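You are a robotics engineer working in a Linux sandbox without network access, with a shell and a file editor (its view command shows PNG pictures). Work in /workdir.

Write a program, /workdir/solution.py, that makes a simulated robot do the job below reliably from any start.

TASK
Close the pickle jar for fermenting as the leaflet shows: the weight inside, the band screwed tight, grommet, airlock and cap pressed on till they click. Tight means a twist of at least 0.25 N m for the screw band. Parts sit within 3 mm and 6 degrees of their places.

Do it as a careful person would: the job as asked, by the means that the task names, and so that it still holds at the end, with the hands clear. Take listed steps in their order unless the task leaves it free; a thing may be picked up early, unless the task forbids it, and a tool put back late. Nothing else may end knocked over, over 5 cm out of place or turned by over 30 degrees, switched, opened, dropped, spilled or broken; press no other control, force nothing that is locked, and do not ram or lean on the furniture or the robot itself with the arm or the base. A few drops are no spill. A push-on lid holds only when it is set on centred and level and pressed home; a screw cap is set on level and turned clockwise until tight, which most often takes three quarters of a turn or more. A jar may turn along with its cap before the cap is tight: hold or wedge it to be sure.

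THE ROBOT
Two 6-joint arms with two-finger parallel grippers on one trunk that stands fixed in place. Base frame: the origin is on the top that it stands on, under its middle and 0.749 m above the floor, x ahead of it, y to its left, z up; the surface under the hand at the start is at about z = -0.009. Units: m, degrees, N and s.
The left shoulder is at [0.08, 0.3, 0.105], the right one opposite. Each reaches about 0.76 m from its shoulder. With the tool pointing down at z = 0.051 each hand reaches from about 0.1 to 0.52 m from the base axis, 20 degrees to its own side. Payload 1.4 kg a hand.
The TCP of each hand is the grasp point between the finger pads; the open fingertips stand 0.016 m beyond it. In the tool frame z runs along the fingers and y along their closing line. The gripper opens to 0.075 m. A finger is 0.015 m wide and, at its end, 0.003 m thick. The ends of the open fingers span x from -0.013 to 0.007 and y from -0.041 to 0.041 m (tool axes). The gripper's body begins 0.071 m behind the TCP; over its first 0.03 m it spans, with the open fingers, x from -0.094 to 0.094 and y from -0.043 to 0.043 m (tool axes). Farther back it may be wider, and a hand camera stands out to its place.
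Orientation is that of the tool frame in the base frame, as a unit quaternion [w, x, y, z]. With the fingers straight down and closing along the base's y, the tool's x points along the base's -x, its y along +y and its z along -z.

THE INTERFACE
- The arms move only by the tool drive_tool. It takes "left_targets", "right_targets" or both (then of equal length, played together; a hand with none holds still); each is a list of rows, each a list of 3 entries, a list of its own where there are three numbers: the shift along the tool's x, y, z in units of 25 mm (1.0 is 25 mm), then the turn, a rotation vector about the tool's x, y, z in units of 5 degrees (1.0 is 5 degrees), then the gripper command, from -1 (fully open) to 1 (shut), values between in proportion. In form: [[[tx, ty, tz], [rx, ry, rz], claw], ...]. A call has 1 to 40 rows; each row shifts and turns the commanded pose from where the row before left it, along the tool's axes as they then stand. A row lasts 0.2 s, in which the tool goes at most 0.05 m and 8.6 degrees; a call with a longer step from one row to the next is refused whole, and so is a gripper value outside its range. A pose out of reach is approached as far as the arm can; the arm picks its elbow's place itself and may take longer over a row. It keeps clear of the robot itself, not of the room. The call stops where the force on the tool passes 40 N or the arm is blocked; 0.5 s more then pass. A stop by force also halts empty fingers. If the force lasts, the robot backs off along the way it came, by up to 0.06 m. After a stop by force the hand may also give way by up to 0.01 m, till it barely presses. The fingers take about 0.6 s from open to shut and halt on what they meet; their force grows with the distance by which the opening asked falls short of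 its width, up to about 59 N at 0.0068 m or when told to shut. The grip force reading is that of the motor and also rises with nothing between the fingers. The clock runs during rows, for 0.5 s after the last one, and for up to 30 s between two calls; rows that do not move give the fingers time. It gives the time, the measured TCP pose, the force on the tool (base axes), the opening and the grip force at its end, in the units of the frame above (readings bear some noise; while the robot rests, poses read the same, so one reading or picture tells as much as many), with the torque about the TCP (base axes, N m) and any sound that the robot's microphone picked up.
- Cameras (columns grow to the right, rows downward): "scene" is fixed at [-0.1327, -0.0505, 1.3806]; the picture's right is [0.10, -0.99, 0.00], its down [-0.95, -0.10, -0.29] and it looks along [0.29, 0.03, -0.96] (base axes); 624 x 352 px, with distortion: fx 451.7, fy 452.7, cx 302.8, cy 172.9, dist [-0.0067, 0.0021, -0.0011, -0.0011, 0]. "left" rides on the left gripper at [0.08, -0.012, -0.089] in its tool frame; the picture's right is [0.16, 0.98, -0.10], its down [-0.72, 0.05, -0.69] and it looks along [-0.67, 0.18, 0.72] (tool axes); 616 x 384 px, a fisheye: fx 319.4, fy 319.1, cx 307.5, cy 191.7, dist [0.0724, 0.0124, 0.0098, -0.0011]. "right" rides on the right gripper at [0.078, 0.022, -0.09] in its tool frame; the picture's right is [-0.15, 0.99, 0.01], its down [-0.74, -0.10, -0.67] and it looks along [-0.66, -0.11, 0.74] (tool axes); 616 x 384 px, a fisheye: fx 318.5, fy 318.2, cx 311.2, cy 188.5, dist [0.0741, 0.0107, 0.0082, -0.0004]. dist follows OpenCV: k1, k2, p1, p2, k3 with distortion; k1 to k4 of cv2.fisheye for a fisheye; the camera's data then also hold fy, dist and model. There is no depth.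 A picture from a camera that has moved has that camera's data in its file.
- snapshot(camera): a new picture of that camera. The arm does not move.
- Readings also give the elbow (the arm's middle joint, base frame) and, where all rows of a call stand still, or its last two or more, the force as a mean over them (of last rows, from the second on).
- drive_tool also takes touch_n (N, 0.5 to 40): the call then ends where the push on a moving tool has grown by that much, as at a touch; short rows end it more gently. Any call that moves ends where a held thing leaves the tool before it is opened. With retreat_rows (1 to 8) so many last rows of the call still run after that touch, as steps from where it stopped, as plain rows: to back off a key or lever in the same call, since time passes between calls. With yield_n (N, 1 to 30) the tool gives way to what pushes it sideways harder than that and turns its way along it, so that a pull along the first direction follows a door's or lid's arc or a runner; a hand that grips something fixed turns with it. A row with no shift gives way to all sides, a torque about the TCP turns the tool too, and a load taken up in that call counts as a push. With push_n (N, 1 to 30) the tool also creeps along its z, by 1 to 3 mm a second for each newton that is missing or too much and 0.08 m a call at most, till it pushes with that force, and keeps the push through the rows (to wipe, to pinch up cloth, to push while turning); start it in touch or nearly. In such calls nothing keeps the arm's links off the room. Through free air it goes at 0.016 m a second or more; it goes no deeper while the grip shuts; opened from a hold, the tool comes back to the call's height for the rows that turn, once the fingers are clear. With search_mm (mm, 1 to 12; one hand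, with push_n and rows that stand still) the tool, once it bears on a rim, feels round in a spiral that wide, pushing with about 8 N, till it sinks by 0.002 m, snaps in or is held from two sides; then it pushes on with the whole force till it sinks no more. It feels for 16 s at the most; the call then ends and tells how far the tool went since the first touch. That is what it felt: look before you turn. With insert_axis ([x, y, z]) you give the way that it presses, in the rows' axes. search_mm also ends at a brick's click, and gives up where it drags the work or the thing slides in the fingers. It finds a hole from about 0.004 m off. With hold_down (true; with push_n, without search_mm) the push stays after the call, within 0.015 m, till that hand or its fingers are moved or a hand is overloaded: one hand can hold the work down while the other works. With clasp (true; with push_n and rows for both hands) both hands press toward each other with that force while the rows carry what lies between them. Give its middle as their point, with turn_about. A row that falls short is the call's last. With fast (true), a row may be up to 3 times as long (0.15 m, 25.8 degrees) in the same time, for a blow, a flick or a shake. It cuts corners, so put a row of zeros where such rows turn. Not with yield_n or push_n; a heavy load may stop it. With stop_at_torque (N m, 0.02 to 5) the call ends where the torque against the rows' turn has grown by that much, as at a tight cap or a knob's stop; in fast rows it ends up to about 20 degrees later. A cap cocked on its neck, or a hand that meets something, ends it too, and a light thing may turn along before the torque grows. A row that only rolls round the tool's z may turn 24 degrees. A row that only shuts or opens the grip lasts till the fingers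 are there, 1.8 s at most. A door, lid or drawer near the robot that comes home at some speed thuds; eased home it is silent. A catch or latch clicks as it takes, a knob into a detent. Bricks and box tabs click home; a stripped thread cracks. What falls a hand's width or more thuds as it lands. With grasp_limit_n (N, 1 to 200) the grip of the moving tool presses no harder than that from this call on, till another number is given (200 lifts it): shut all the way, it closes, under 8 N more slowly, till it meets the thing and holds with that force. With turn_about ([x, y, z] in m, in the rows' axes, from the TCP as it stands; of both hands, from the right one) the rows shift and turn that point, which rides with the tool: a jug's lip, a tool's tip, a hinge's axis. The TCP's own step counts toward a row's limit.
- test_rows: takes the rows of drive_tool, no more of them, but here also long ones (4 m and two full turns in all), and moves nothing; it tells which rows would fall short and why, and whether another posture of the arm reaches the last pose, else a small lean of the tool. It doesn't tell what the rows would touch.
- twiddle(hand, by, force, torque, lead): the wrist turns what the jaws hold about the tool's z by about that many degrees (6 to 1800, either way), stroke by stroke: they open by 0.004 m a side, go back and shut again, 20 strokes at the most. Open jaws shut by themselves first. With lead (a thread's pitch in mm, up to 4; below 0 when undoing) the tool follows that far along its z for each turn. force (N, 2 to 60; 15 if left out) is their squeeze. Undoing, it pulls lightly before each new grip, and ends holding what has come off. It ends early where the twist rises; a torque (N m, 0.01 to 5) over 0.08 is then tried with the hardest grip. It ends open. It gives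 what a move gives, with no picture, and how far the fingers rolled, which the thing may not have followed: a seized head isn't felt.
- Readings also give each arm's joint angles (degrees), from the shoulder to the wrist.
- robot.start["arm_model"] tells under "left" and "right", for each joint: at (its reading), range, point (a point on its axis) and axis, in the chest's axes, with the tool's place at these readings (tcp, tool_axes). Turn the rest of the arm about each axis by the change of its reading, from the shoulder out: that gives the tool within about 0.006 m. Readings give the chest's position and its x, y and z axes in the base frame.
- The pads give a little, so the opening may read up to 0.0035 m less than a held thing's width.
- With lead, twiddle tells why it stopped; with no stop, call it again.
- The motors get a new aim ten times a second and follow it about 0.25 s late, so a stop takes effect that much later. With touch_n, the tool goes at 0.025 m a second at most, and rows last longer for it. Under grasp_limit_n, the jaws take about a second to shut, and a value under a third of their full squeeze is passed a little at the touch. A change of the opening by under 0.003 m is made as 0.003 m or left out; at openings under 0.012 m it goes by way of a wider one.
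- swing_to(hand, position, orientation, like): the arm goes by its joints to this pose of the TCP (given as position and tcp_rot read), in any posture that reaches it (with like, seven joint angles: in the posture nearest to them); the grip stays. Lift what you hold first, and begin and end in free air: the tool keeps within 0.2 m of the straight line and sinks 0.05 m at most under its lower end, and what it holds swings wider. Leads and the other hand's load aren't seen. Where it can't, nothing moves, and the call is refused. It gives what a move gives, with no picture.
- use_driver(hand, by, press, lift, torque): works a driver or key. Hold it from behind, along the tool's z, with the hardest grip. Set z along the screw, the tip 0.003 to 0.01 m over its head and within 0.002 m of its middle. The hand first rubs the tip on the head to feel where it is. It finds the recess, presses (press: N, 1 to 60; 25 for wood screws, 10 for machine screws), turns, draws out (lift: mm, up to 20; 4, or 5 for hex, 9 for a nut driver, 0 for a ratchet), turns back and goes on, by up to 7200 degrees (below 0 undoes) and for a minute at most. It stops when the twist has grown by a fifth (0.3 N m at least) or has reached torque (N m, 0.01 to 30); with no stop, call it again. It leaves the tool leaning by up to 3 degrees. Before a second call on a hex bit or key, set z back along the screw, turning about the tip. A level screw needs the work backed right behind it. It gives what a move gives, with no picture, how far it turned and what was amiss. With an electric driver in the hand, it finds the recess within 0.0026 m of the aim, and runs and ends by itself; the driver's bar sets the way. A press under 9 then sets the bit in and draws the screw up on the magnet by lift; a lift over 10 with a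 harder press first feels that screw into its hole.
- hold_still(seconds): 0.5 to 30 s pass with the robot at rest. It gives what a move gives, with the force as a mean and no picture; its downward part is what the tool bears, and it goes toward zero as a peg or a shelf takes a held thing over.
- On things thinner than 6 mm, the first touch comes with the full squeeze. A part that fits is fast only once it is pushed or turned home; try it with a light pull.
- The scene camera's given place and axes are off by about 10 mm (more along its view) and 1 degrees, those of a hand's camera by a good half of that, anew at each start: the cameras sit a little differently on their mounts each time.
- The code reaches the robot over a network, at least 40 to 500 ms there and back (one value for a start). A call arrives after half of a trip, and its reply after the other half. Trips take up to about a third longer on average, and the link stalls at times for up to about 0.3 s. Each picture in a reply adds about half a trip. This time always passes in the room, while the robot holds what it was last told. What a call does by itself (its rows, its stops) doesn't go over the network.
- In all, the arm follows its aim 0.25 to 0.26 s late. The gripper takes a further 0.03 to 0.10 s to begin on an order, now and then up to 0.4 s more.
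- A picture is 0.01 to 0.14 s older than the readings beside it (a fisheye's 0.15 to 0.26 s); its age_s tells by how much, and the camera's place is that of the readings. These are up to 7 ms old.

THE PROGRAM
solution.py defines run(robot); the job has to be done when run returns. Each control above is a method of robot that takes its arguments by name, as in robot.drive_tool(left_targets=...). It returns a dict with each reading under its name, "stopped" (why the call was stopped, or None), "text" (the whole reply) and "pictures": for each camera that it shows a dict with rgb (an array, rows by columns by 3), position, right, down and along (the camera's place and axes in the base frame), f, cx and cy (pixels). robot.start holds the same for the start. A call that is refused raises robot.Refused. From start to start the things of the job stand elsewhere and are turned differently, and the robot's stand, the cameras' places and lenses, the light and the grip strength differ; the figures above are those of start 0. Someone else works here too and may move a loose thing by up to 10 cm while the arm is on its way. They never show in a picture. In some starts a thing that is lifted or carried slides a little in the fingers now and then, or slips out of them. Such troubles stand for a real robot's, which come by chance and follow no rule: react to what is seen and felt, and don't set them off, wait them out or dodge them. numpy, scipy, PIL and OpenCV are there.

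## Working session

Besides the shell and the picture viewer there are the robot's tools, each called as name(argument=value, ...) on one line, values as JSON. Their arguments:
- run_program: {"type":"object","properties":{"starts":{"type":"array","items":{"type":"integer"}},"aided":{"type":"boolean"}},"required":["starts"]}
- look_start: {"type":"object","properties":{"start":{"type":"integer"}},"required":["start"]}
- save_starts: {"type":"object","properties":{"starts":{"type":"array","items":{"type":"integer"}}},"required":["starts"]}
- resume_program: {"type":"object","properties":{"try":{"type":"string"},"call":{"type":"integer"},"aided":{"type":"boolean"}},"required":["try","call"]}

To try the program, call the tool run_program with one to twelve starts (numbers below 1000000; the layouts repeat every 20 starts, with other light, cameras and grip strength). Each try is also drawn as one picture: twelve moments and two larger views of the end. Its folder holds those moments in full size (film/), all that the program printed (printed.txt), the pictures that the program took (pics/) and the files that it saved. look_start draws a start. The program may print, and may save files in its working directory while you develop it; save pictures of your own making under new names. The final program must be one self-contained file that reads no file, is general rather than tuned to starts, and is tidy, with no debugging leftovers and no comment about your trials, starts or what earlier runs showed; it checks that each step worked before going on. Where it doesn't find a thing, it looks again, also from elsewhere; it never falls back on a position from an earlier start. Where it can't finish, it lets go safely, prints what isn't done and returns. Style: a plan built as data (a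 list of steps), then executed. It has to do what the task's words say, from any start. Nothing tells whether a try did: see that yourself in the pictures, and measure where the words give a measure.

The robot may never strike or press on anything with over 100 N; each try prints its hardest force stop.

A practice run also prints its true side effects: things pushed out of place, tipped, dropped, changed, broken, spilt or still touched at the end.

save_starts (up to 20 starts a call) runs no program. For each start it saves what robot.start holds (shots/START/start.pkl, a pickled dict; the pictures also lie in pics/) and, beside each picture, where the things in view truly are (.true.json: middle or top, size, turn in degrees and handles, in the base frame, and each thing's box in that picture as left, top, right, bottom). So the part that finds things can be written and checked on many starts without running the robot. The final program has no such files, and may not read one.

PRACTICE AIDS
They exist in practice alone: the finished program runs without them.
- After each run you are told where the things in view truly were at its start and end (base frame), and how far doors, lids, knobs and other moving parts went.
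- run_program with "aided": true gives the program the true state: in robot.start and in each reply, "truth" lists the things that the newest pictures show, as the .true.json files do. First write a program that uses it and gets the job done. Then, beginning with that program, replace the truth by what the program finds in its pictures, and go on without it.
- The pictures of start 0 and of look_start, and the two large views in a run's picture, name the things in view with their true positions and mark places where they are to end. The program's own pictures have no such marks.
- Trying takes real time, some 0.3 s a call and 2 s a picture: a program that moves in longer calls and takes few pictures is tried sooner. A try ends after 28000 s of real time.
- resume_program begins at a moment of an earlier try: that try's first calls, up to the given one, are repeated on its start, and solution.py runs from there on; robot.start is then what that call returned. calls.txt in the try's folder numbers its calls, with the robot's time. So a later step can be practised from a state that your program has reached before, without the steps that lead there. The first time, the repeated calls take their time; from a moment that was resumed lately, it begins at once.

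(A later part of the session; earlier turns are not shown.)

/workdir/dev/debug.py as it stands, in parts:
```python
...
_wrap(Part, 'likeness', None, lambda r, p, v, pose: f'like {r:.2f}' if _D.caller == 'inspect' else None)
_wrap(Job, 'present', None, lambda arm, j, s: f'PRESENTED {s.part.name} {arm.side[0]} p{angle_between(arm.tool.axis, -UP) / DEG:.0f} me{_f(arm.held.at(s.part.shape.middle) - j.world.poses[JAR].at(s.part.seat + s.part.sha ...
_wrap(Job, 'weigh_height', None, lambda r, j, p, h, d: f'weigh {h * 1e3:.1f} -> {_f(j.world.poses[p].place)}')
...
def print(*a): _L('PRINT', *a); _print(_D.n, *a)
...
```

View /workdir/v/a.png

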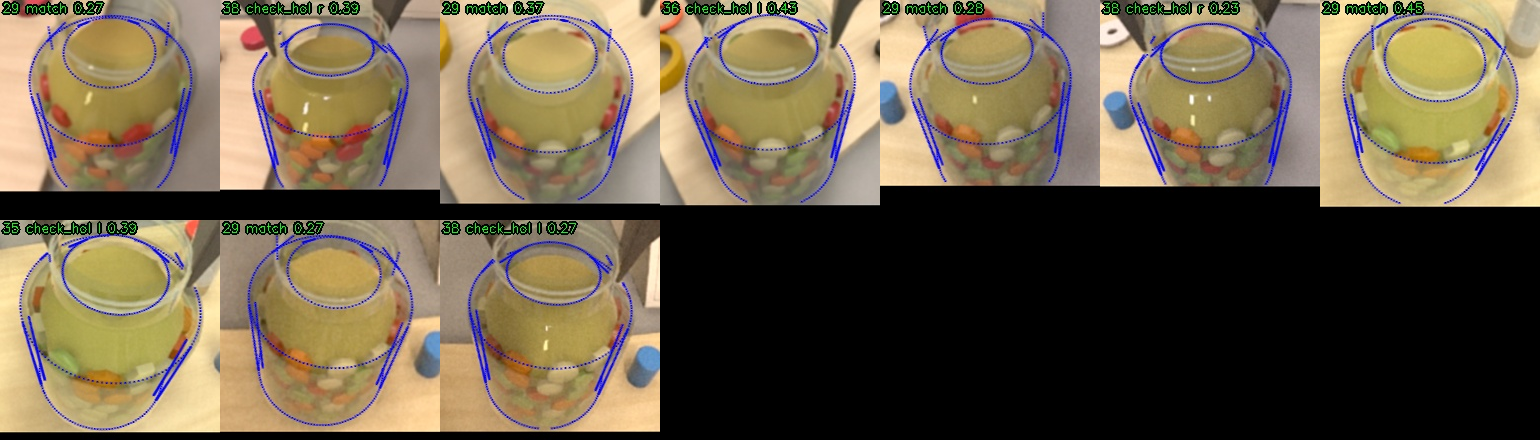

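```bash
cd /workdir/dev && grep -ho "'heard': '[^']*'" ../runs/*/log.txt | sort | uniq -c; grep -H "heard" ../runs/018*/log.txt | sed 's/.*start//; s/.log.txt: */ /; s/ *! drive_tool//' | tr '\n' ';'; python - <<'E'
import pickle,glob,collections
c=collections.Counter()
for f in glob.glob('/workdir/runs/00[5-9]*/log.pkl'):
    for e in pickle.load(open(f,'rb')):
        r=e.get('read') or e
        if r.get('heard'): c[str(r['heard'])]+=1
print(c)
E
grep -h heard ../runs/00*/printed.txt | grep -o "heard.\{0,30\}" | sort | uniq -c | sort -rn | head; grep -h "PRESENTED\|LOWERED.*T(" ../runs/018_start{1,8,22,38}/log.txt | sed 's/  */ /g' | cut -c1-90 | awk '/PRESENTED/{printf "\n%s",$0;next}{printf " |%s%s %s %s",$3,$4,$5,$6}' | sed 's/PRESENTED//' | cut -c1-200
```

```text
      7 'heard': 'pop'
     30 'heard': 'snap'
      1 'heard': 'snap, pop'
      1 'heard': 'snap, snap'
      4 'heard': 'thud'
1 342 {'heard': 'snap'};1 390 {'heard': 'snap'};1 482 {'heard': 'snap'};22 344 {'heard': 'snap'};22 390 {'heard': 'snap'};22 483 {'heard': 'snap, pop'};22 484 {'heard': 'snap'};22 485 {'heard': 'pop'};22 486 {'heard': 'snap'};3 348 {'heard': 'snap'};3 395 {'heard': 'snap'};3 396 {'heard': 'pop'};3 397 {'heard': 'snap'};34 367 {'heard': 'snap'};34 417 {'heard': 'snap'};34 418 {'heard': 'pop'};34 419 {'heard': 'snap'};38 383 {'heard': 'snap'};38 429 {'heard': 'snap'};38 527 {'heard': 'snap'};38 528 {'heard': 'pop'};38 529 {'heard': 'snap'};8 389 {'heard': 'snap'};8 438 {'heard': 'snap'};8 439 {'heard': 'pop'};8 440 {'heard': 'snap'};8 540 {'heard': 'snap'};Counter({'thud': 38, 'snap': 35, 'pop': 10, 'snap, snap': 4})
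 |3.4T(238 2 70)
 61  glass weight l p12 me(-0.9 -0.2 35.1) T(0 -1 34) t0 |0.5T(0 -1 1)
 110  sealing ring l p13 me(0.6 -0.1 10.2) T(1 -1 12) t1 |-2.4T(0 -1 1)
 151  vented lid l p11 me(-0.2 0.3 13.7) T(0 -1 13) t1 |0.0T(0 -1 2)
 192  screw band l p8 me(0.4 -0.1 25.4) T(0 -1 26) t0 y110/62 |-0.0T(0 -1 7)
 325  grommet r p20 me(0.3 0.1 12.8) T(1 1 13) t4 |0.9T(0 -1 2) |-2.2T(0 -1 0)
 371  airlock l p18 me(-0.9 0.7 20.7) T(-2 1 21) t0 |-0.5T(0 0 2) |-3.0T(0 0 1)
 418  airlock float r p24 me(0.6 -0.4 43.4) T(1 -2 44) t2 |-1.1T(-1 0 16)
 459  airlock cap r p26 me(-0.2 -0.7 16.6) T(1 0 15) t2 |9.7T(3 0 9) |2.0T(1 1 2) |-0.4T(1 0 0) |0.6T(350 62 70)
 77  glass weight l p12 me(0.1 0.8 31.7) T(3 -1 34) t0 |-1.6T(2 -1 1)
 126  sealing ring l p9 me(-0.2 0.5 11.0) T(1 1 13) t1 |-1.2T(0 0 2)
 173  vented lid r p30 me(1.0 1.0 14.4) T(1 1 14) t1 |-1.4T(0 1 2)
 216  screw band r p22 me(-0.2 -0.6 28.0) T(-1 0 29) t0 y39/-32 |-1.1T(0 1 8)
 373  grommet l p39 me(1.1 0.3 12.3) T(2 0 12) t0 |0.1T(1 0 1) |-1.3T(0 0 0)
 419  airlock l p16 me(0.1 0.8 22.3) T(0 1 22) t1 |1.0T(0 0 2) |-1.9T(0 0 1)
 469  airlock float l p27 me(0.5 -0.4 42.3) T(0 -1 43) t3 |-1.5T(0 -1 14)
 521  airlock cap l p24 me(0.5 -0.0 15.7) T(1 0 16) t2 |0.1T(1 -1 2) |-2.4T(0 -1 1) |1.5T(268 13 72)
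 62  glass weight l p10 me(0.3 0.6 33.5) T(1 0 34) t1 |-1.4T(0 -1 -1)
 114  sealing ring l p10 me(0.4 0.6 9.7) T(1 0 13) t1 |-2.0T(1 0 2)
 153  vented lid l p9 me(-0.0 0.0 14.4) T(1 0 14) t1 |-1.4T(0 -1 -0)
 190  screw band l p33 me(-1.0 -0.3 25.4) T(0 -1 25) t0 y87/-10 |-1.3T(0 0 7)
 332  grommet r p10 me(-0.0 0.3 13.5) T(0 1 13) t0 |0.7T(0 0 1) |-1.2T(0 0 -0)
 372  airlock r p17 me(-0.5 -1.8 22.5) T(0 -1 20) t1 |2.2T(1 0 1) |0.3T(0 0 -0)
 418  airlock float r p33 me(0.2 -0.8 42.9) T(1 -1 42) t3 |-1.0T(0 0 14)
 467  airlock cap r p22 me(1.0 -0.9 16.9) T(2 0 16) t2 |1.1T(0 0 1) |-1.0T(0 0 0) |2.6T(266 -56 75)
 71  glass weight l p14 me(-0.4 1.4 32.5) T(1 1 32) t4 |1.3T(1 0 2)
 125  sealing ring l p32 me(0.7 1.0 10.3) T(1 1 12) t1 |1.6T(-2 3 5) |-1.2T(0 0 2)
 176  vented lid r p10 me(-0.4 -0.4 14.6) T(0 -1 14) t1 |-0.7T(1 0 1)
 218  screw band l p16 me(0.6 0.3 26.8) T(1 1 26) t0 y37/-125 |-0.7T(0 0 7)
 368  grommet r p10 me(0.4 0.8 12.3) T(1 1 12) t0 |-0.2T(1 0 1) |-2.1T(1 0 -0)
 411  airlock r p14 me(-0.7 0.9 21.3) T(-1 2 21) t1 |0.4T(0 0 2) |-2.1T(0 0 1)
 460  airlock float r p25 me(0.1 -0.4 44.1) T(0 0 44) t3 |-1.1T(1 0 15)
 511  airlock cap r p16 me(-1.0 -0.1 15.3) T(-1 0 16) t2 |-0.6T(1 1 1) |-2.6T(0 1 0)
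```

```bash
cd /workdir; ls; wc -l src/*.py dev/*.py; cat build.sh; cat src/s1_geom.py
```

```text
build.sh
dev
pics
runs
shots
solution.py
src
src_016
start0
v
   168 src/s1_geom.py
   361 src/s2_vision.py
   191 src/s3_calib.py
   240 src/s4_world.py
   210 src/s5_arm.py
   147 src/s6_cell.py
   204 src/s7_hands.py
   298 src/s8_job.py
    80 dev/base0.py
     1 dev/cal.py
    36 dev/cam.py
    83 dev/common.py
     9 dev/cr.py
   111 dev/debug.py
    40 dev/e1.py
    39 dev/e2.py
   104 dev/e3.py
    77 dev/e4.py
    95 dev/e5.py
    19 dev/e6.py
    15 dev/e7.py
   165 dev/e8.py
    38 dev/e9.py
     9 dev/ed.py
   147 dev/fit0.py
    54 dev/kin.py
     9 dev/lg.py
     3 dev/mkres.py
    15 dev/mv.py
    11 dev/sheet.py
    34 dev/shp.py
     6 dev/t_aa.py
    14 dev/t_aa2.py
    12 dev/t_c2.py
    12 dev/t_cal.py
    25 dev/t_cal2.py
    24 dev/t_cam.py
    32 dev/t_col.py
    34 dev/t_det.py
    39 dev/t_err.py
    57 dev/t_err2.py
    19 dev/t_fing.py
    59 dev/t_fing2.py
    71 dev/t_fing3.py
    24 dev/t_fit.py
     8 dev/t_g.py
    23 dev/t_leaf.py
    18 dev/t_link.py
    17 dev/t_mount.py
    36 dev/t_plan.py
    55 dev/t_pose.py
    48 dev/t_pres.py
    11 dev/t_reach.py
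    26 dev/t_rz.py
    19 dev/t_s.py
    32 dev/t_shape.py
    20 dev/t_slip.py
    14 dev/t_stiff.py
     8 dev/t_x.py
    20 dev/t_zoom.py
    28 dev/tarm.py
  3824 total
#!/bin/sh
cd /workdir; cat src/s[0-9]_*.py > solution.py; [ "$1" = final ] || cat dev/debug.py $1 >> solution.py; python -c "import ast;ast.parse(open('solution.py').read())"; wc -l solution.py
"""Closes a pickle jar for fermenting with a two-armed robot.

The program surveys the table, calibrates both arms against what their cameras see, and then
works through PLAN. Lengths are metres and angles radians, unless a name or comment says otherwise.
"""
import re
from contextlib import suppress
from copy import copy
from dataclasses import dataclass
from itertools import product

import cv2
import numpy as np
from scipy.optimize import least_squares
from scipy.spatial.distance import cdist
from scipy.spatial.transform import Rotation

MM, DEG = 1e-3, np.pi / 180
AHEAD, LEFT, UP = np.eye(3)
FLAT = AHEAD + LEFT
FULL_OPENING = 0.075


# ---------------------------------------------------------------- geometry

def norm(v):
    return np.linalg.norm(v, axis=-1)


def dot(a, b):
    return (a * b).sum(-1)


def unit(v):
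    return v / (norm(v)[..., None] + 1e-12)


def along(amount, direction):
    return np.asarray(amount)[..., None] * direction


def turn(vector):
    """Rotation matrices for rotation vectors."""
    vector = np.asarray(vector, float)
    return Rotation.from_rotvec(vector.reshape(-1, 3)).as_matrix().reshape(vector.shape + (3,))


def about(axis, angle):
    return turn(along(angle, axis))


def turn_vector(matrix):
    return Rotation.from_matrix(matrix).as_rotvec()


def apply(matrix, v):
    return (matrix @ np.asarray(v)[..., None])[..., 0]


def angle_between(a, b):
    return np.arctan2(norm(np.cross(a, b)), dot(a, b))


def swing(a, b):
    """The shortest rotation that takes direction a to direction b."""
    return about(unit(np.cross(a, b)), angle_between(a, b))


def frame(axis):
    """A rotation whose z is the given axis."""
    x = unit(np.cross(LEFT if abs(axis[1]) < 0.9 else AHEAD, axis))
    return np.array([x, np.cross(axis, x), axis]).T


def squared_up(matrix):
    u, _, vt = np.linalg.svd(matrix)
    return u @ vt


def heading(angle):
    return along(np.cos(angle), AHEAD) + along(np.sin(angle), LEFT)


def bearing(v):
    return np.arctan2(v[..., 1], v[..., 0])


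def grid(*axes):
    """All combinations of the given values, one in each row."""
    return np.stack(np.meshgrid(*axes, indexing='ij'), -1).reshape(-1, len(axes)).astype(float)


def spread(limit, step):
    count = int(limit / step + 0.5)
    return np.arange(-count, count + 1) * step


def inclined(slopes, step):
    """Directions that are so many degrees off the vertical, toward headings that are step degrees apart."""
    return np.vstack([np.cos(slope * DEG) * UP + np.sin(slope * DEG) * heading(np.arange(0, 360, step) * DEG)
                      if slope % 180 else np.cos(slope * DEG) * UP for slope in slopes])


def box_distance(points, half):
    """Signed distance to a box around the origin."""
    beyond = abs(points) - half
    return norm(np.maximum(beyond, 0)) + np.minimum(beyond.max(-1), 0)


def hand_axes(yaw, pitch, lean=0.0, roll=0.0):
    """Tool axes for fingers that point down, pitched toward the heading yaw and leant sideways."""
    return (about(UP, yaw) @ about(-LEFT, pitch) @ about(AHEAD, lean)
            @ np.diag([-1.0, 1.0, -1.0]) @ about(UP, roll))


class Linkage:
    """Closed-form kinematics of an arm: base yaw, three pitch joints, wrist lean and roll."""

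    def __init__(self, model, chest):
        used = [0, 1, 3, 4, 5, 6]
        points, axes = np.array(model['point'])[used] + chest, np.array(model['axis'])[used]
        tcp, tool = np.array(model['tcp']) + chest, squared_up(np.array(model['tool_axes']).T)
        wrist = points[5] + axes[5] * dot(points[4] - points[5], axes[5])
        self.base = points[0] * FLAT
        plane = np.array([unit((wrist - self.base) * FLAT), UP]).T
        chain = (np.vstack([points[1:4], wrist]) - self.base) @ plane
        self.shoulder, self.lengths = chain[0], norm(np.diff(chain, axis=0))
        self.wrist = (wrist - tcp) @ tool
        q = self.joints(tcp, tool)
        inward = -heading(q[0] + np.pi / 2)
        own_axes = np.array([UP, inward, inward, inward, np.cross(inward, tool[:, 2]), tool[:, 2]])
        travel = np.radians(np.array(model['range']) - np.array(model['at'])[:, None])[used]
        self.limits = np.sort(q[:, None] + np.sign(dot(own_axes, axes))[:, None] * travel) + [DEG, -DEG]

    def joints(self, position, axes):
        """Joint angles for tool poses; a pose out of reach gives an elbow beyond its limit."""
        upper, fore, link = self.lengths
        wrist = position + axes @ self.wrist - self.base
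        yaw = bearing(wrist)
        local = about(UP, -yaw) @ axes
        pitch = np.arctan2(local[..., 0, 2], -local[..., 2, 2])
        out = norm(wrist * FLAT) - link * np.sin(pitch) - self.shoulder[0]
        up = wrist[..., 2] + link * np.cos(pitch) - self.shoulder[1]
        stretch = (out ** 2 + up ** 2 - upper ** 2 - fore ** 2) / (2 * upper * fore)
        elbow = np.where(stretch < 0.97, -np.arccos(np.clip(stretch, -1, 1)), np.pi)
        shoulder = np.arctan2(up, out) - np.arctan2(fore * np.sin(elbow), upper + fore * np.cos(elbow))
        return np.stack([yaw, shoulder, elbow, pitch - shoulder - elbow,
                         np.arcsin(np.clip(local[..., 1, 2], -1, 1)),
                         np.arctan2(local[..., 1, 0], local[..., 1, 1])], -1)

    def skeleton(self, q):
        """Places of shoulder, elbow, wrist pitch joint and wrist centre."""
        out = heading(q[..., 0])
        slopes = np.cumsum(q[..., 1:4], -1) - [0, 0, np.pi / 2]
        points = [self.base + self.shoulder[0] * out + self.shoulder[1] * UP]
        for i, length in enumerate(self.lengths):
            points.append(points[-1] + length * (along(np.cos(slopes[..., i]), out)
                                                 + along(np.sin(slopes[..., i]), UP)))
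        return points

    def pose(self, q):
        axes = hand_axes(q[..., 0], q[..., 1:4].sum(-1), q[..., 4], q[..., 5])
        return self.skeleton(q)[-1] - axes @ self.wrist, axes

    def slack(self, q):
        """How far the nearest joint is from its limit."""
        return np.minimum(q - self.limits[:, 0], self.limits[:, 1] - q).min(-1)
```

```bash
cd /workdir; cat src/s5_arm.py src/s6_cell.py
```

```text
# ---------------------------------------------------------------- moving an arm

class Setback(Exception):
    """An attempt went wrong in a way that another attempt may put right."""


def stepped(a, b, count):
    return [a + (b - a) * (i + 1) / count for i in range(count)]


class Arm:
    """One arm. The poses that it is given are true ones; its model turns them into commands."""
    WRIST_GIVE = np.array([0, 0, 0, 0.1, 0.1, 0])  # radians for each newton metre

    def __init__(self, robot, side):
        self.robot, self.side, self.sign = robot, side, 1 if side == 'left' else -1
        self.note(robot.start)
        linkage = Linkage(robot.start['arm_model'][side], np.array(robot.start['chest position']))
        self.model = ArmModel(linkage, self.reading, View(robot.start['pictures'][side]), self.width)
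        self.aim, self.trim, self.adrift, self.opening = self.reading, np.zeros(6), True, FULL_OPENING
        self.load = self.hold = self.dropped = None
        self.clicked = False

    def note(self, reply):
        axes = Rotation.from_quat(np.roll(reply[f'{self.side}_tcp_rot'], -1)).as_matrix()
        self.reading = Pose(np.array(reply[f'{self.side}_position']), axes)
        self.force = np.array(reply.get(f'{self.side}_mean force', reply[f'{self.side}_force']))
        self.moment = np.array(reply[f'{self.side}_moment'])
        self.width = reply[f'{self.side}_gripper_width']

    @property
    def joints(self):
        return self.model.linkage.joints(self.reading.place, self.reading.axes)

    @property
    def tool(self):
        return self.model.true(self.reading)

    @property
    def held(self):
        """Where the part in the hand is."""
        return self.tool.carrying(self.hold)

    def slack(self, pose):
        return self.model.linkage.slack(self.model.joints(pose))

    def height_over(self, target):
        return (self.tool.place - target.place)[2]

    def bearing_to(self, point):
        return bearing(point - self.model.linkage.base)

    def look(self):
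        return self.model.view(self.robot.snapshot(camera=self.side)['pictures'][self.side], self.width)

    def spheres(self, joints, opening):
        """Middles and radii of spheres that cover the hand, its load and the arm, in that order."""
        hand = [(*point, 0.029) for point in grid([-0.072, -0.040, -0.005], spread(0.072, 0.036), [-0.09])]
        hand += [(*self.model.mount.place, 0.026), (0.03, 0, -0.13, 0.02), (-0.044, 0, -0.125, 0.04)]
        for near, far in zip(FINGER_SECTIONS, FINGER_SECTIONS[1:]):
            for front, _, _, back in stepped(far, near, 4):
                radius = back[1] / 2
                hand += [(x, side * (opening / 2 + radius), front[2] - 1.5 * MM, radius)
                         for side in (1, -1) for x in np.linspace(front[0] + radius, back[0] - radius, 3)]
        if self.load:
            hand += [(*point, 0) for point in self.hold.to_world(self.load.shape.hull[::2])]
        hand, tool, chain = np.array(hand), self.model.pose(joints), self.model.skeleton(joints)
        shares = np.array([3, 2.5, 2, 1.8, 1.6, 1.4, 1.2, 1, 0.8, 0.6, 0.4])
        links = np.maximum(0, 1 - abs(shares[:, None] - np.arange(4))) @ chain
        middles = tool.place[..., None, :] + hand[:, :3] @ np.swapaxes(tool.axes, -1, -2)
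        return np.concatenate([middles, links], -2), np.r_[hand[:, 3], [0.045] * len(shares)]

    def own_room(self, joints, middles, radii):
        """The least gap between the hand's spheres and the arm's own base and upper arm."""
        middles, radii = middles[:, radii < 0.045], radii[radii < 0.045]
        chain = self.model.skeleton(joints)[:, :, None]
        gaps = []
        for a, b, radius in ((self.model.linkage.base, chain[:, 0], 0.06), (chain[:, 0], chain[:, 1], 0.05)):
            share = np.clip(dot(middles - a, b - a) / dot(b - a, b - a), 0, 1)
            gaps.append(norm(middles - a - along(share, b - a)) - radius - radii)
        return np.min(gaps, (0, 2))

    def within_reach(self, pose):
        """A pose, pitched up about the foot of the load as far as the arm needs in order to reach it."""
        centre = pose.to_world(self.hold.place) if self.load else pose.place
        pitched = pose.turned(about(heading(self.model.joints(pose)[0] - np.pi / 2), np.arange(60) * DEG), centre)
        return pitched[np.argmax(self.slack(pitched) > DEG)]

    def posture(self, degrees):
        return np.radians(degrees) * [self.sign, 1, 1, 1, self.sign, self.sign]

    def raised(self, joints, height, reach):
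        """A posture like the given one, with the tool at least that high and at most that far out."""
        tool = self.model.pose(joints)
        out = (tool.place - self.model.linkage.base) * FLAT
        shift = max(0, height - tool.place[2]) * UP - max(0, norm(out) - reach) * heading(joints[0])
        tool = self.within_reach(tool.shifted(shift))
        return self.model.joints(tool) if shift.any() and self.slack(tool) > 0 else joints

    def path(self, postures):
        """Joint angles, one set for each row, that lead through the postures."""
        rows = []
        for a, b in zip(postures, postures[1:]):
            places, axes = self.model.linkage.pose(np.array([a] + stepped(a, b, 10)))
            turns = norm(turn_vector(np.swapaxes(axes[:-1], 1, 2) @ axes[1:]))
            count = 10 * max(norm(np.diff(places, axis=0)).max() / 0.025, turns.max() / (7 * DEG))
            rows += stepped(a, b, int(count + 0.99))
        return np.array(rows or postures[-1:])

    def drive(self, aims, **options):
        """Commands a series of poses as they are read. Returns why it stopped early, if it did."""
        claw = 1 - 2 * min(self.opening / FULL_OPENING, 1)
        for first in range(0, len(aims), 40):
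            chunk = aims[first:first + 40]
            steps = [after.seen_from(before) for before, after in zip([self.aim] + chunk, chunk)]
            rows = [[(step.place / 0.025).tolist(), (turn_vector(step.axes) / (5 * DEG)).tolist(), claw]
                    for step in steps]
            try:
                reply = self.robot.drive_tool(**{f'{self.side}_targets': rows}, **options)
            except self.robot.Refused as refusal:
                raise Setback(f'a move was refused: {refusal}') from refusal
            self.note(reply)
            self.aim = chunk[-1]
            for sound in re.findall('snap|pop', str(reply.get('heard'))):
                self.clicked = sound == 'snap'
            stop = reply['stopped'] or next((key for key in reply if 'out of reach' in key), '')
            if stop:
                self.aim, self.trim, self.adrift = self.reading, np.zeros(6), True
            if self.load and ('left the tool' in stop or self.width < 0.4 * self.load.grip.width):
                self.dropped, self.load = self.load, None
                raise Setback(f'the {self.dropped.name} slipped out of the fingers')
            if stop:
                return stop
        return None

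    def command(self, target, push=0.0):
        """The aim for a true pose, allowing for how the wrist gives under a downward push."""
        joints = self.model.joints(target)
        levers = (self.model.pose(joints + 1e-4 * np.eye(6)).place - self.model.pose(joints).place)[:, 2] / 1e-4
        joints = np.clip(joints + self.trim - push * levers * self.WRIST_GIVE, *self.model.linkage.limits.T)
        return Pose(*self.model.linkage.pose(joints))

    def line_to(self, aim, pace):
        step = aim.seen_from(self.aim)
        whole = np.r_[step.place, turn_vector(step.axes)]
        count = 1 + int(max(norm(whole[:3]) / pace, norm(whole[3:]) / (5 * DEG)))
        return [self.aim.carrying(Pose(way[:3], turn(way[3:]))) for way in stepped(0, whole, count)]

    def move(self, target, pace=0.012, push=0.0, **options):
        """Goes straight to a pose, by at most pace in each row."""
        target = self.within_reach(target)
        if self.slack(target) < -2 * DEG:
            raise Setback('a pose is out of reach')
        aims = self.line_to(self.command(target, push), pace)
        return self.drive(aims + aims[-1:] * 2, **options)

    def settle(self, target, tolerance=0.6 * MM, pace=0.012):
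        """Goes to a pose in free air and takes out what the soft joints fall short by."""
        target = self.within_reach(target)
        for _ in range(4):
            stop = self.move(target, pace)
            miss = self.tool.seen_from(target)
            if stop or norm(miss.place) > (0.003 if norm(self.force) > 13 else 0.018):
                raise Setback('the hand met something on its way')
            if norm(miss.place) < tolerance and norm(turn_vector(miss.axes)) < 1.5 * DEG:
                return
            self.trim += 0.8 * (self.model.joints(target) - self.joints)

    def lower(self, target, force, beyond):
        """Goes down to a pose, or a little beyond it, till a force or a click ends that. Returns the height left."""
        height, push, friction, self.clicked = self.height_over(target), 0.0, None, False
        while push < force and not self.clicked and self.height_over(target) > -beyond:
            height -= 2 * MM if friction is None or height < 0.012 or push > 3 else 4 * MM
            aim = target.shifted(height * UP)
            if self.move(aim, push=push) or height < -0.05:
                break
            friction = min(self.force[2], 4.0) if friction is None else friction
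            push = max(0.0, self.force[2] - friction)
            if push < 3:
                centred = self.tool.shifted((aim.place - self.tool.place) * FLAT)
                self.trim += 0.6 * (self.model.joints(centred) - self.joints)
        return self.height_over(target)

    def ease_off(self, target):
        """Rises over a pose till the hand barely pushes down, and returns where it then is."""
        for _ in range(5):
            if self.force[2] < 7:
                break
            self.move(target.shifted((self.height_over(target) - MM) * UP))
        return target.shifted(self.height_over(target) * UP)

    def follow(self, path):
        """Goes along a path of joint angles through free air. If it is stopped, it backs off and returns why."""
        if self.adrift:
            self.aim, self.adrift = self.reading, False
            quaternion = np.roll(Rotation.from_matrix(self.aim.axes).as_quat(), 1)
            with suppress(self.robot.Refused):
                self.robot.swing_to(hand=self.side, position=self.aim.place.tolist(), orientation=quaternion.tolist())
        self.trim = np.zeros(6)
        aims = Pose(*self.model.linkage.pose(path))
        stop = self.drive(self.line_to(aims[0], 0.04) + [aims[i] for i in [*range(1, len(path)), -1, -1]])
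        if stop:
            self.drive(self.line_to(aims[max(0, norm(path - self.joints).argmin() - 3)], 0.012))
        return stop

    def set_fingers(self, opening, force=None):
        self.opening = opening
        self.drive([self.aim] * 2, **({'grasp_limit_n': force} if force else {}))


# ---------------------------------------------------------------- planning and looking

# Joint angles of the left arm in degrees; the right arm mirrors them.
PARKED = (45, 114, -78, -1, 0, 0)
SURVEY = [(28, 106, -85, 0, -42, -83), (-15, 106, -85, 0, -42, -83), (-15, 110, -87, -7, 0, 0),
          (-52, 112, -88, -2, 0, 0), (-62, 106, -85, 0, 42, 83)]
YAWS = np.arange(-180, 180, 7.5) * DEG


class Workcell:
    """Both arms and the scene camera, with the moves and looks that every skill is made of."""

    def __init__(self, robot):
        self.robot, self.scene_camera, self.world = robot, FixedCamera(), None
        self.arms = [Arm(robot, 'left'), Arm(robot, 'right')]
        self.berth = 0.02  # what the robot wants kept free between its arms

    def other(self, arm):
        return self.arms[arm is self.arms[0]]

    def look(self, arm=None):
        """A view from an arm's camera, or from the scene camera."""
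        view = arm.look() if arm else View(self.robot.snapshot(camera='scene')['pictures']['scene'], self.scene_camera)
        view.arms = [body for each in self.arms
                     for body in each.model.bodies(each.joints, each.width)[:2 if each is arm else None]]
        return view

    def room(self, arm, joints, opening=None, ignore=(), low=False, alone=False):
        """The least gap that an arm leaves at each of several postures; if alone, once the other arm is parked."""
        middles, radii = arm.spheres(joints, max(arm.width, arm.opening) if opening is None else opening)
        other = self.other(arm)
        others, other_radii = other.spheres(other.posture(PARKED) if alone else other.joints, other.width)
        between = [((cdist(points, others) - other_radii).min(1) - radii).min() - self.berth for points in middles]
        return np.min([self.world.room(middles, radii, ignore, low), arm.own_room(joints, middles, radii), between], 0)

    def route(self, arm, goal):
        """The lowest path of joint angles to a goal that keeps clear of everything, or None."""
        ends = np.array([arm.joints, goal])
        if not self.world:
            return arm.path(ends)
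        wanted, best, best_room = min(0.015, self.room(arm, ends).min() - MM), None, -np.inf
        lowest = arm.model.pose(ends).place[:, 2].min()
        for height, reach in [(-1, 1), *product(np.arange(lowest + 0.02, 0.37, 0.025), (1, 0.26, 0.2))]:
            raised = [arm.raised(joints, height, 1) for joints in ends]
            drawn_in = [arm.raised(joints, height, reach) for joints in ends]
            path = arm.path([ends[0], raised[0], *drawn_in, raised[1], ends[1]])
            room = self.room(arm, path).min()
            if room > wanted:
                return path
            if room > best_room:
                best, best_room = path, room
        return best if best_room > min(3 * MM, wanted - 2 * MM) else None

    def travel(self, arm, goal):
        """Moves an arm to a posture, parking the other one first if it is in the way."""
        if self.world and self.room(arm, goal[None]) < min(0.012, self.room(arm, goal[None], alone=True)):
            self.park(self.other(arm))
        path = self.route(arm, goal)
        if path is None:
            self.park(self.other(arm))
            path = self.route(arm, goal)
        self.pursue(arm, path)

    def park(self, arm):
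        goal = arm.posture(PARKED)
        if abs(goal - arm.joints).max() > 5 * DEG:
            self.pursue(arm, self.route(arm, goal))

    def pursue(self, arm, path):
        if path is None:
            raise Setback('there is no free way for the arm')
        if arm.follow(path):
            self.berth = min(self.berth + 0.015, 0.05)
            raise Setback('the arm was stopped on its way')

    def best_posture(self, arm, tools, costs, rate):
        """The index and the cost of the best of an array of tool poses; rate gives more costs for those in reach."""
        joints = arm.model.joints(tools)
        slack = arm.model.linkage.slack(joints)
        costs = costs + abs(joints[:, 4]) + 0.7 * abs(joints[:, 5]) + 3 * np.maximum(0, 8 * DEG - slack)
        usable = np.flatnonzero((slack > 2 * DEG) & np.isfinite(costs))
        if not len(usable):
            return 0, np.inf
        costs = costs[usable] + rate(tools[usable], joints[usable])
        return usable[costs.argmin()], costs.min()

    def watch(self, arm, point, beside=None):
        """Aims an empty hand's camera at a point between its open fingers, across the view of the other hand."""
        yaws, pitches, distances = grid(YAWS[::2], np.arange(-5, 40, 8) * DEG, np.arange(0.19, 0.36, 0.03)).T
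        axes, eye = hand_axes(yaws, pitches), arm.model.mount.place
        rays = apply(axes, unit(0.03 * UP - eye))
        tools = Pose(point - along(distances, rays) - apply(axes, eye), axes)
        other = self.other(arm)
        costs = 20 * distances
        if beside:
            costs += 4 * dot(rays, unit(point - other.model.camera_on(other.tool).place)) ** 2
        others, radii = other.spheres(other.joints, other.width)

        def rate(poses, joints):
            lines = point + along(np.arange(0.04, 0.18, 0.02)[:, None], unit(poses.place + apply(poses.axes, eye) - point))
            hidden = (cdist(lines.reshape(-1, 3), others) - radii).reshape(len(lines), len(joints), -1).min((0, 2))
            hidden = np.minimum(hidden, self.world.room(np.swapaxes(lines[1:], 0, 1), 0))
            cramped = self.room(arm, joints, FULL_OPENING) < 0.014
            return np.where(cramped, np.inf, 150 * np.maximum(0, 0.02 - hidden) + 0.2 * abs(joints - arm.joints).sum(1))

        index, cost = self.best_posture(arm, tools, costs, rate)
        if np.isfinite(cost):
            arm.opening = FULL_OPENING
            self.travel(arm, arm.model.joints(tools[index]))
        return np.isfinite(cost)

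    def survey(self, _):
        """Looks over the table from many places, calibrates the arms and finds the parts."""
        for arm in self.arms:
            arm.opening = 0.0
            arm.follow(arm.path([arm.joints, arm.raised(arm.joints, 0.2, 1), arm.raised(arm.joints, 0.27, 0.22),
                                 arm.posture(PARKED)]))
        views = [self.look()]
        for arm in self.arms:
            for posture in SURVEY:
                self.travel(arm, arm.posture(posture))
                views.append(self.look(arm))
            self.park(arm)
        self.world = World(views)
        for part in PARTS:
            self.world.note(part, self.world.search(views, part))

    def find(self, part):
        """Looks for a part, first from where the cameras are and then from elsewhere."""
        self.world.poses.pop(part, None)
        views = [self.look(arm) for arm in (None, *self.arms)]
        if self.world.note(part, self.world.search(views, part), 1.5):
            return
        for arm in self.arms:
            if not arm.load:
                arm.opening = 0.0
                for posture in SURVEY:
                    with suppress(Setback):
                        self.travel(arm, arm.posture(posture))
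                        views.append(self.look(arm))
                self.park(arm)
                if self.world.note(part, self.world.search(views, part), 1.5):
                    return
        if not self.world.note(part, self.world.search(views, part)):
            raise Setback(f'the {part.name} is nowhere to be seen')
```

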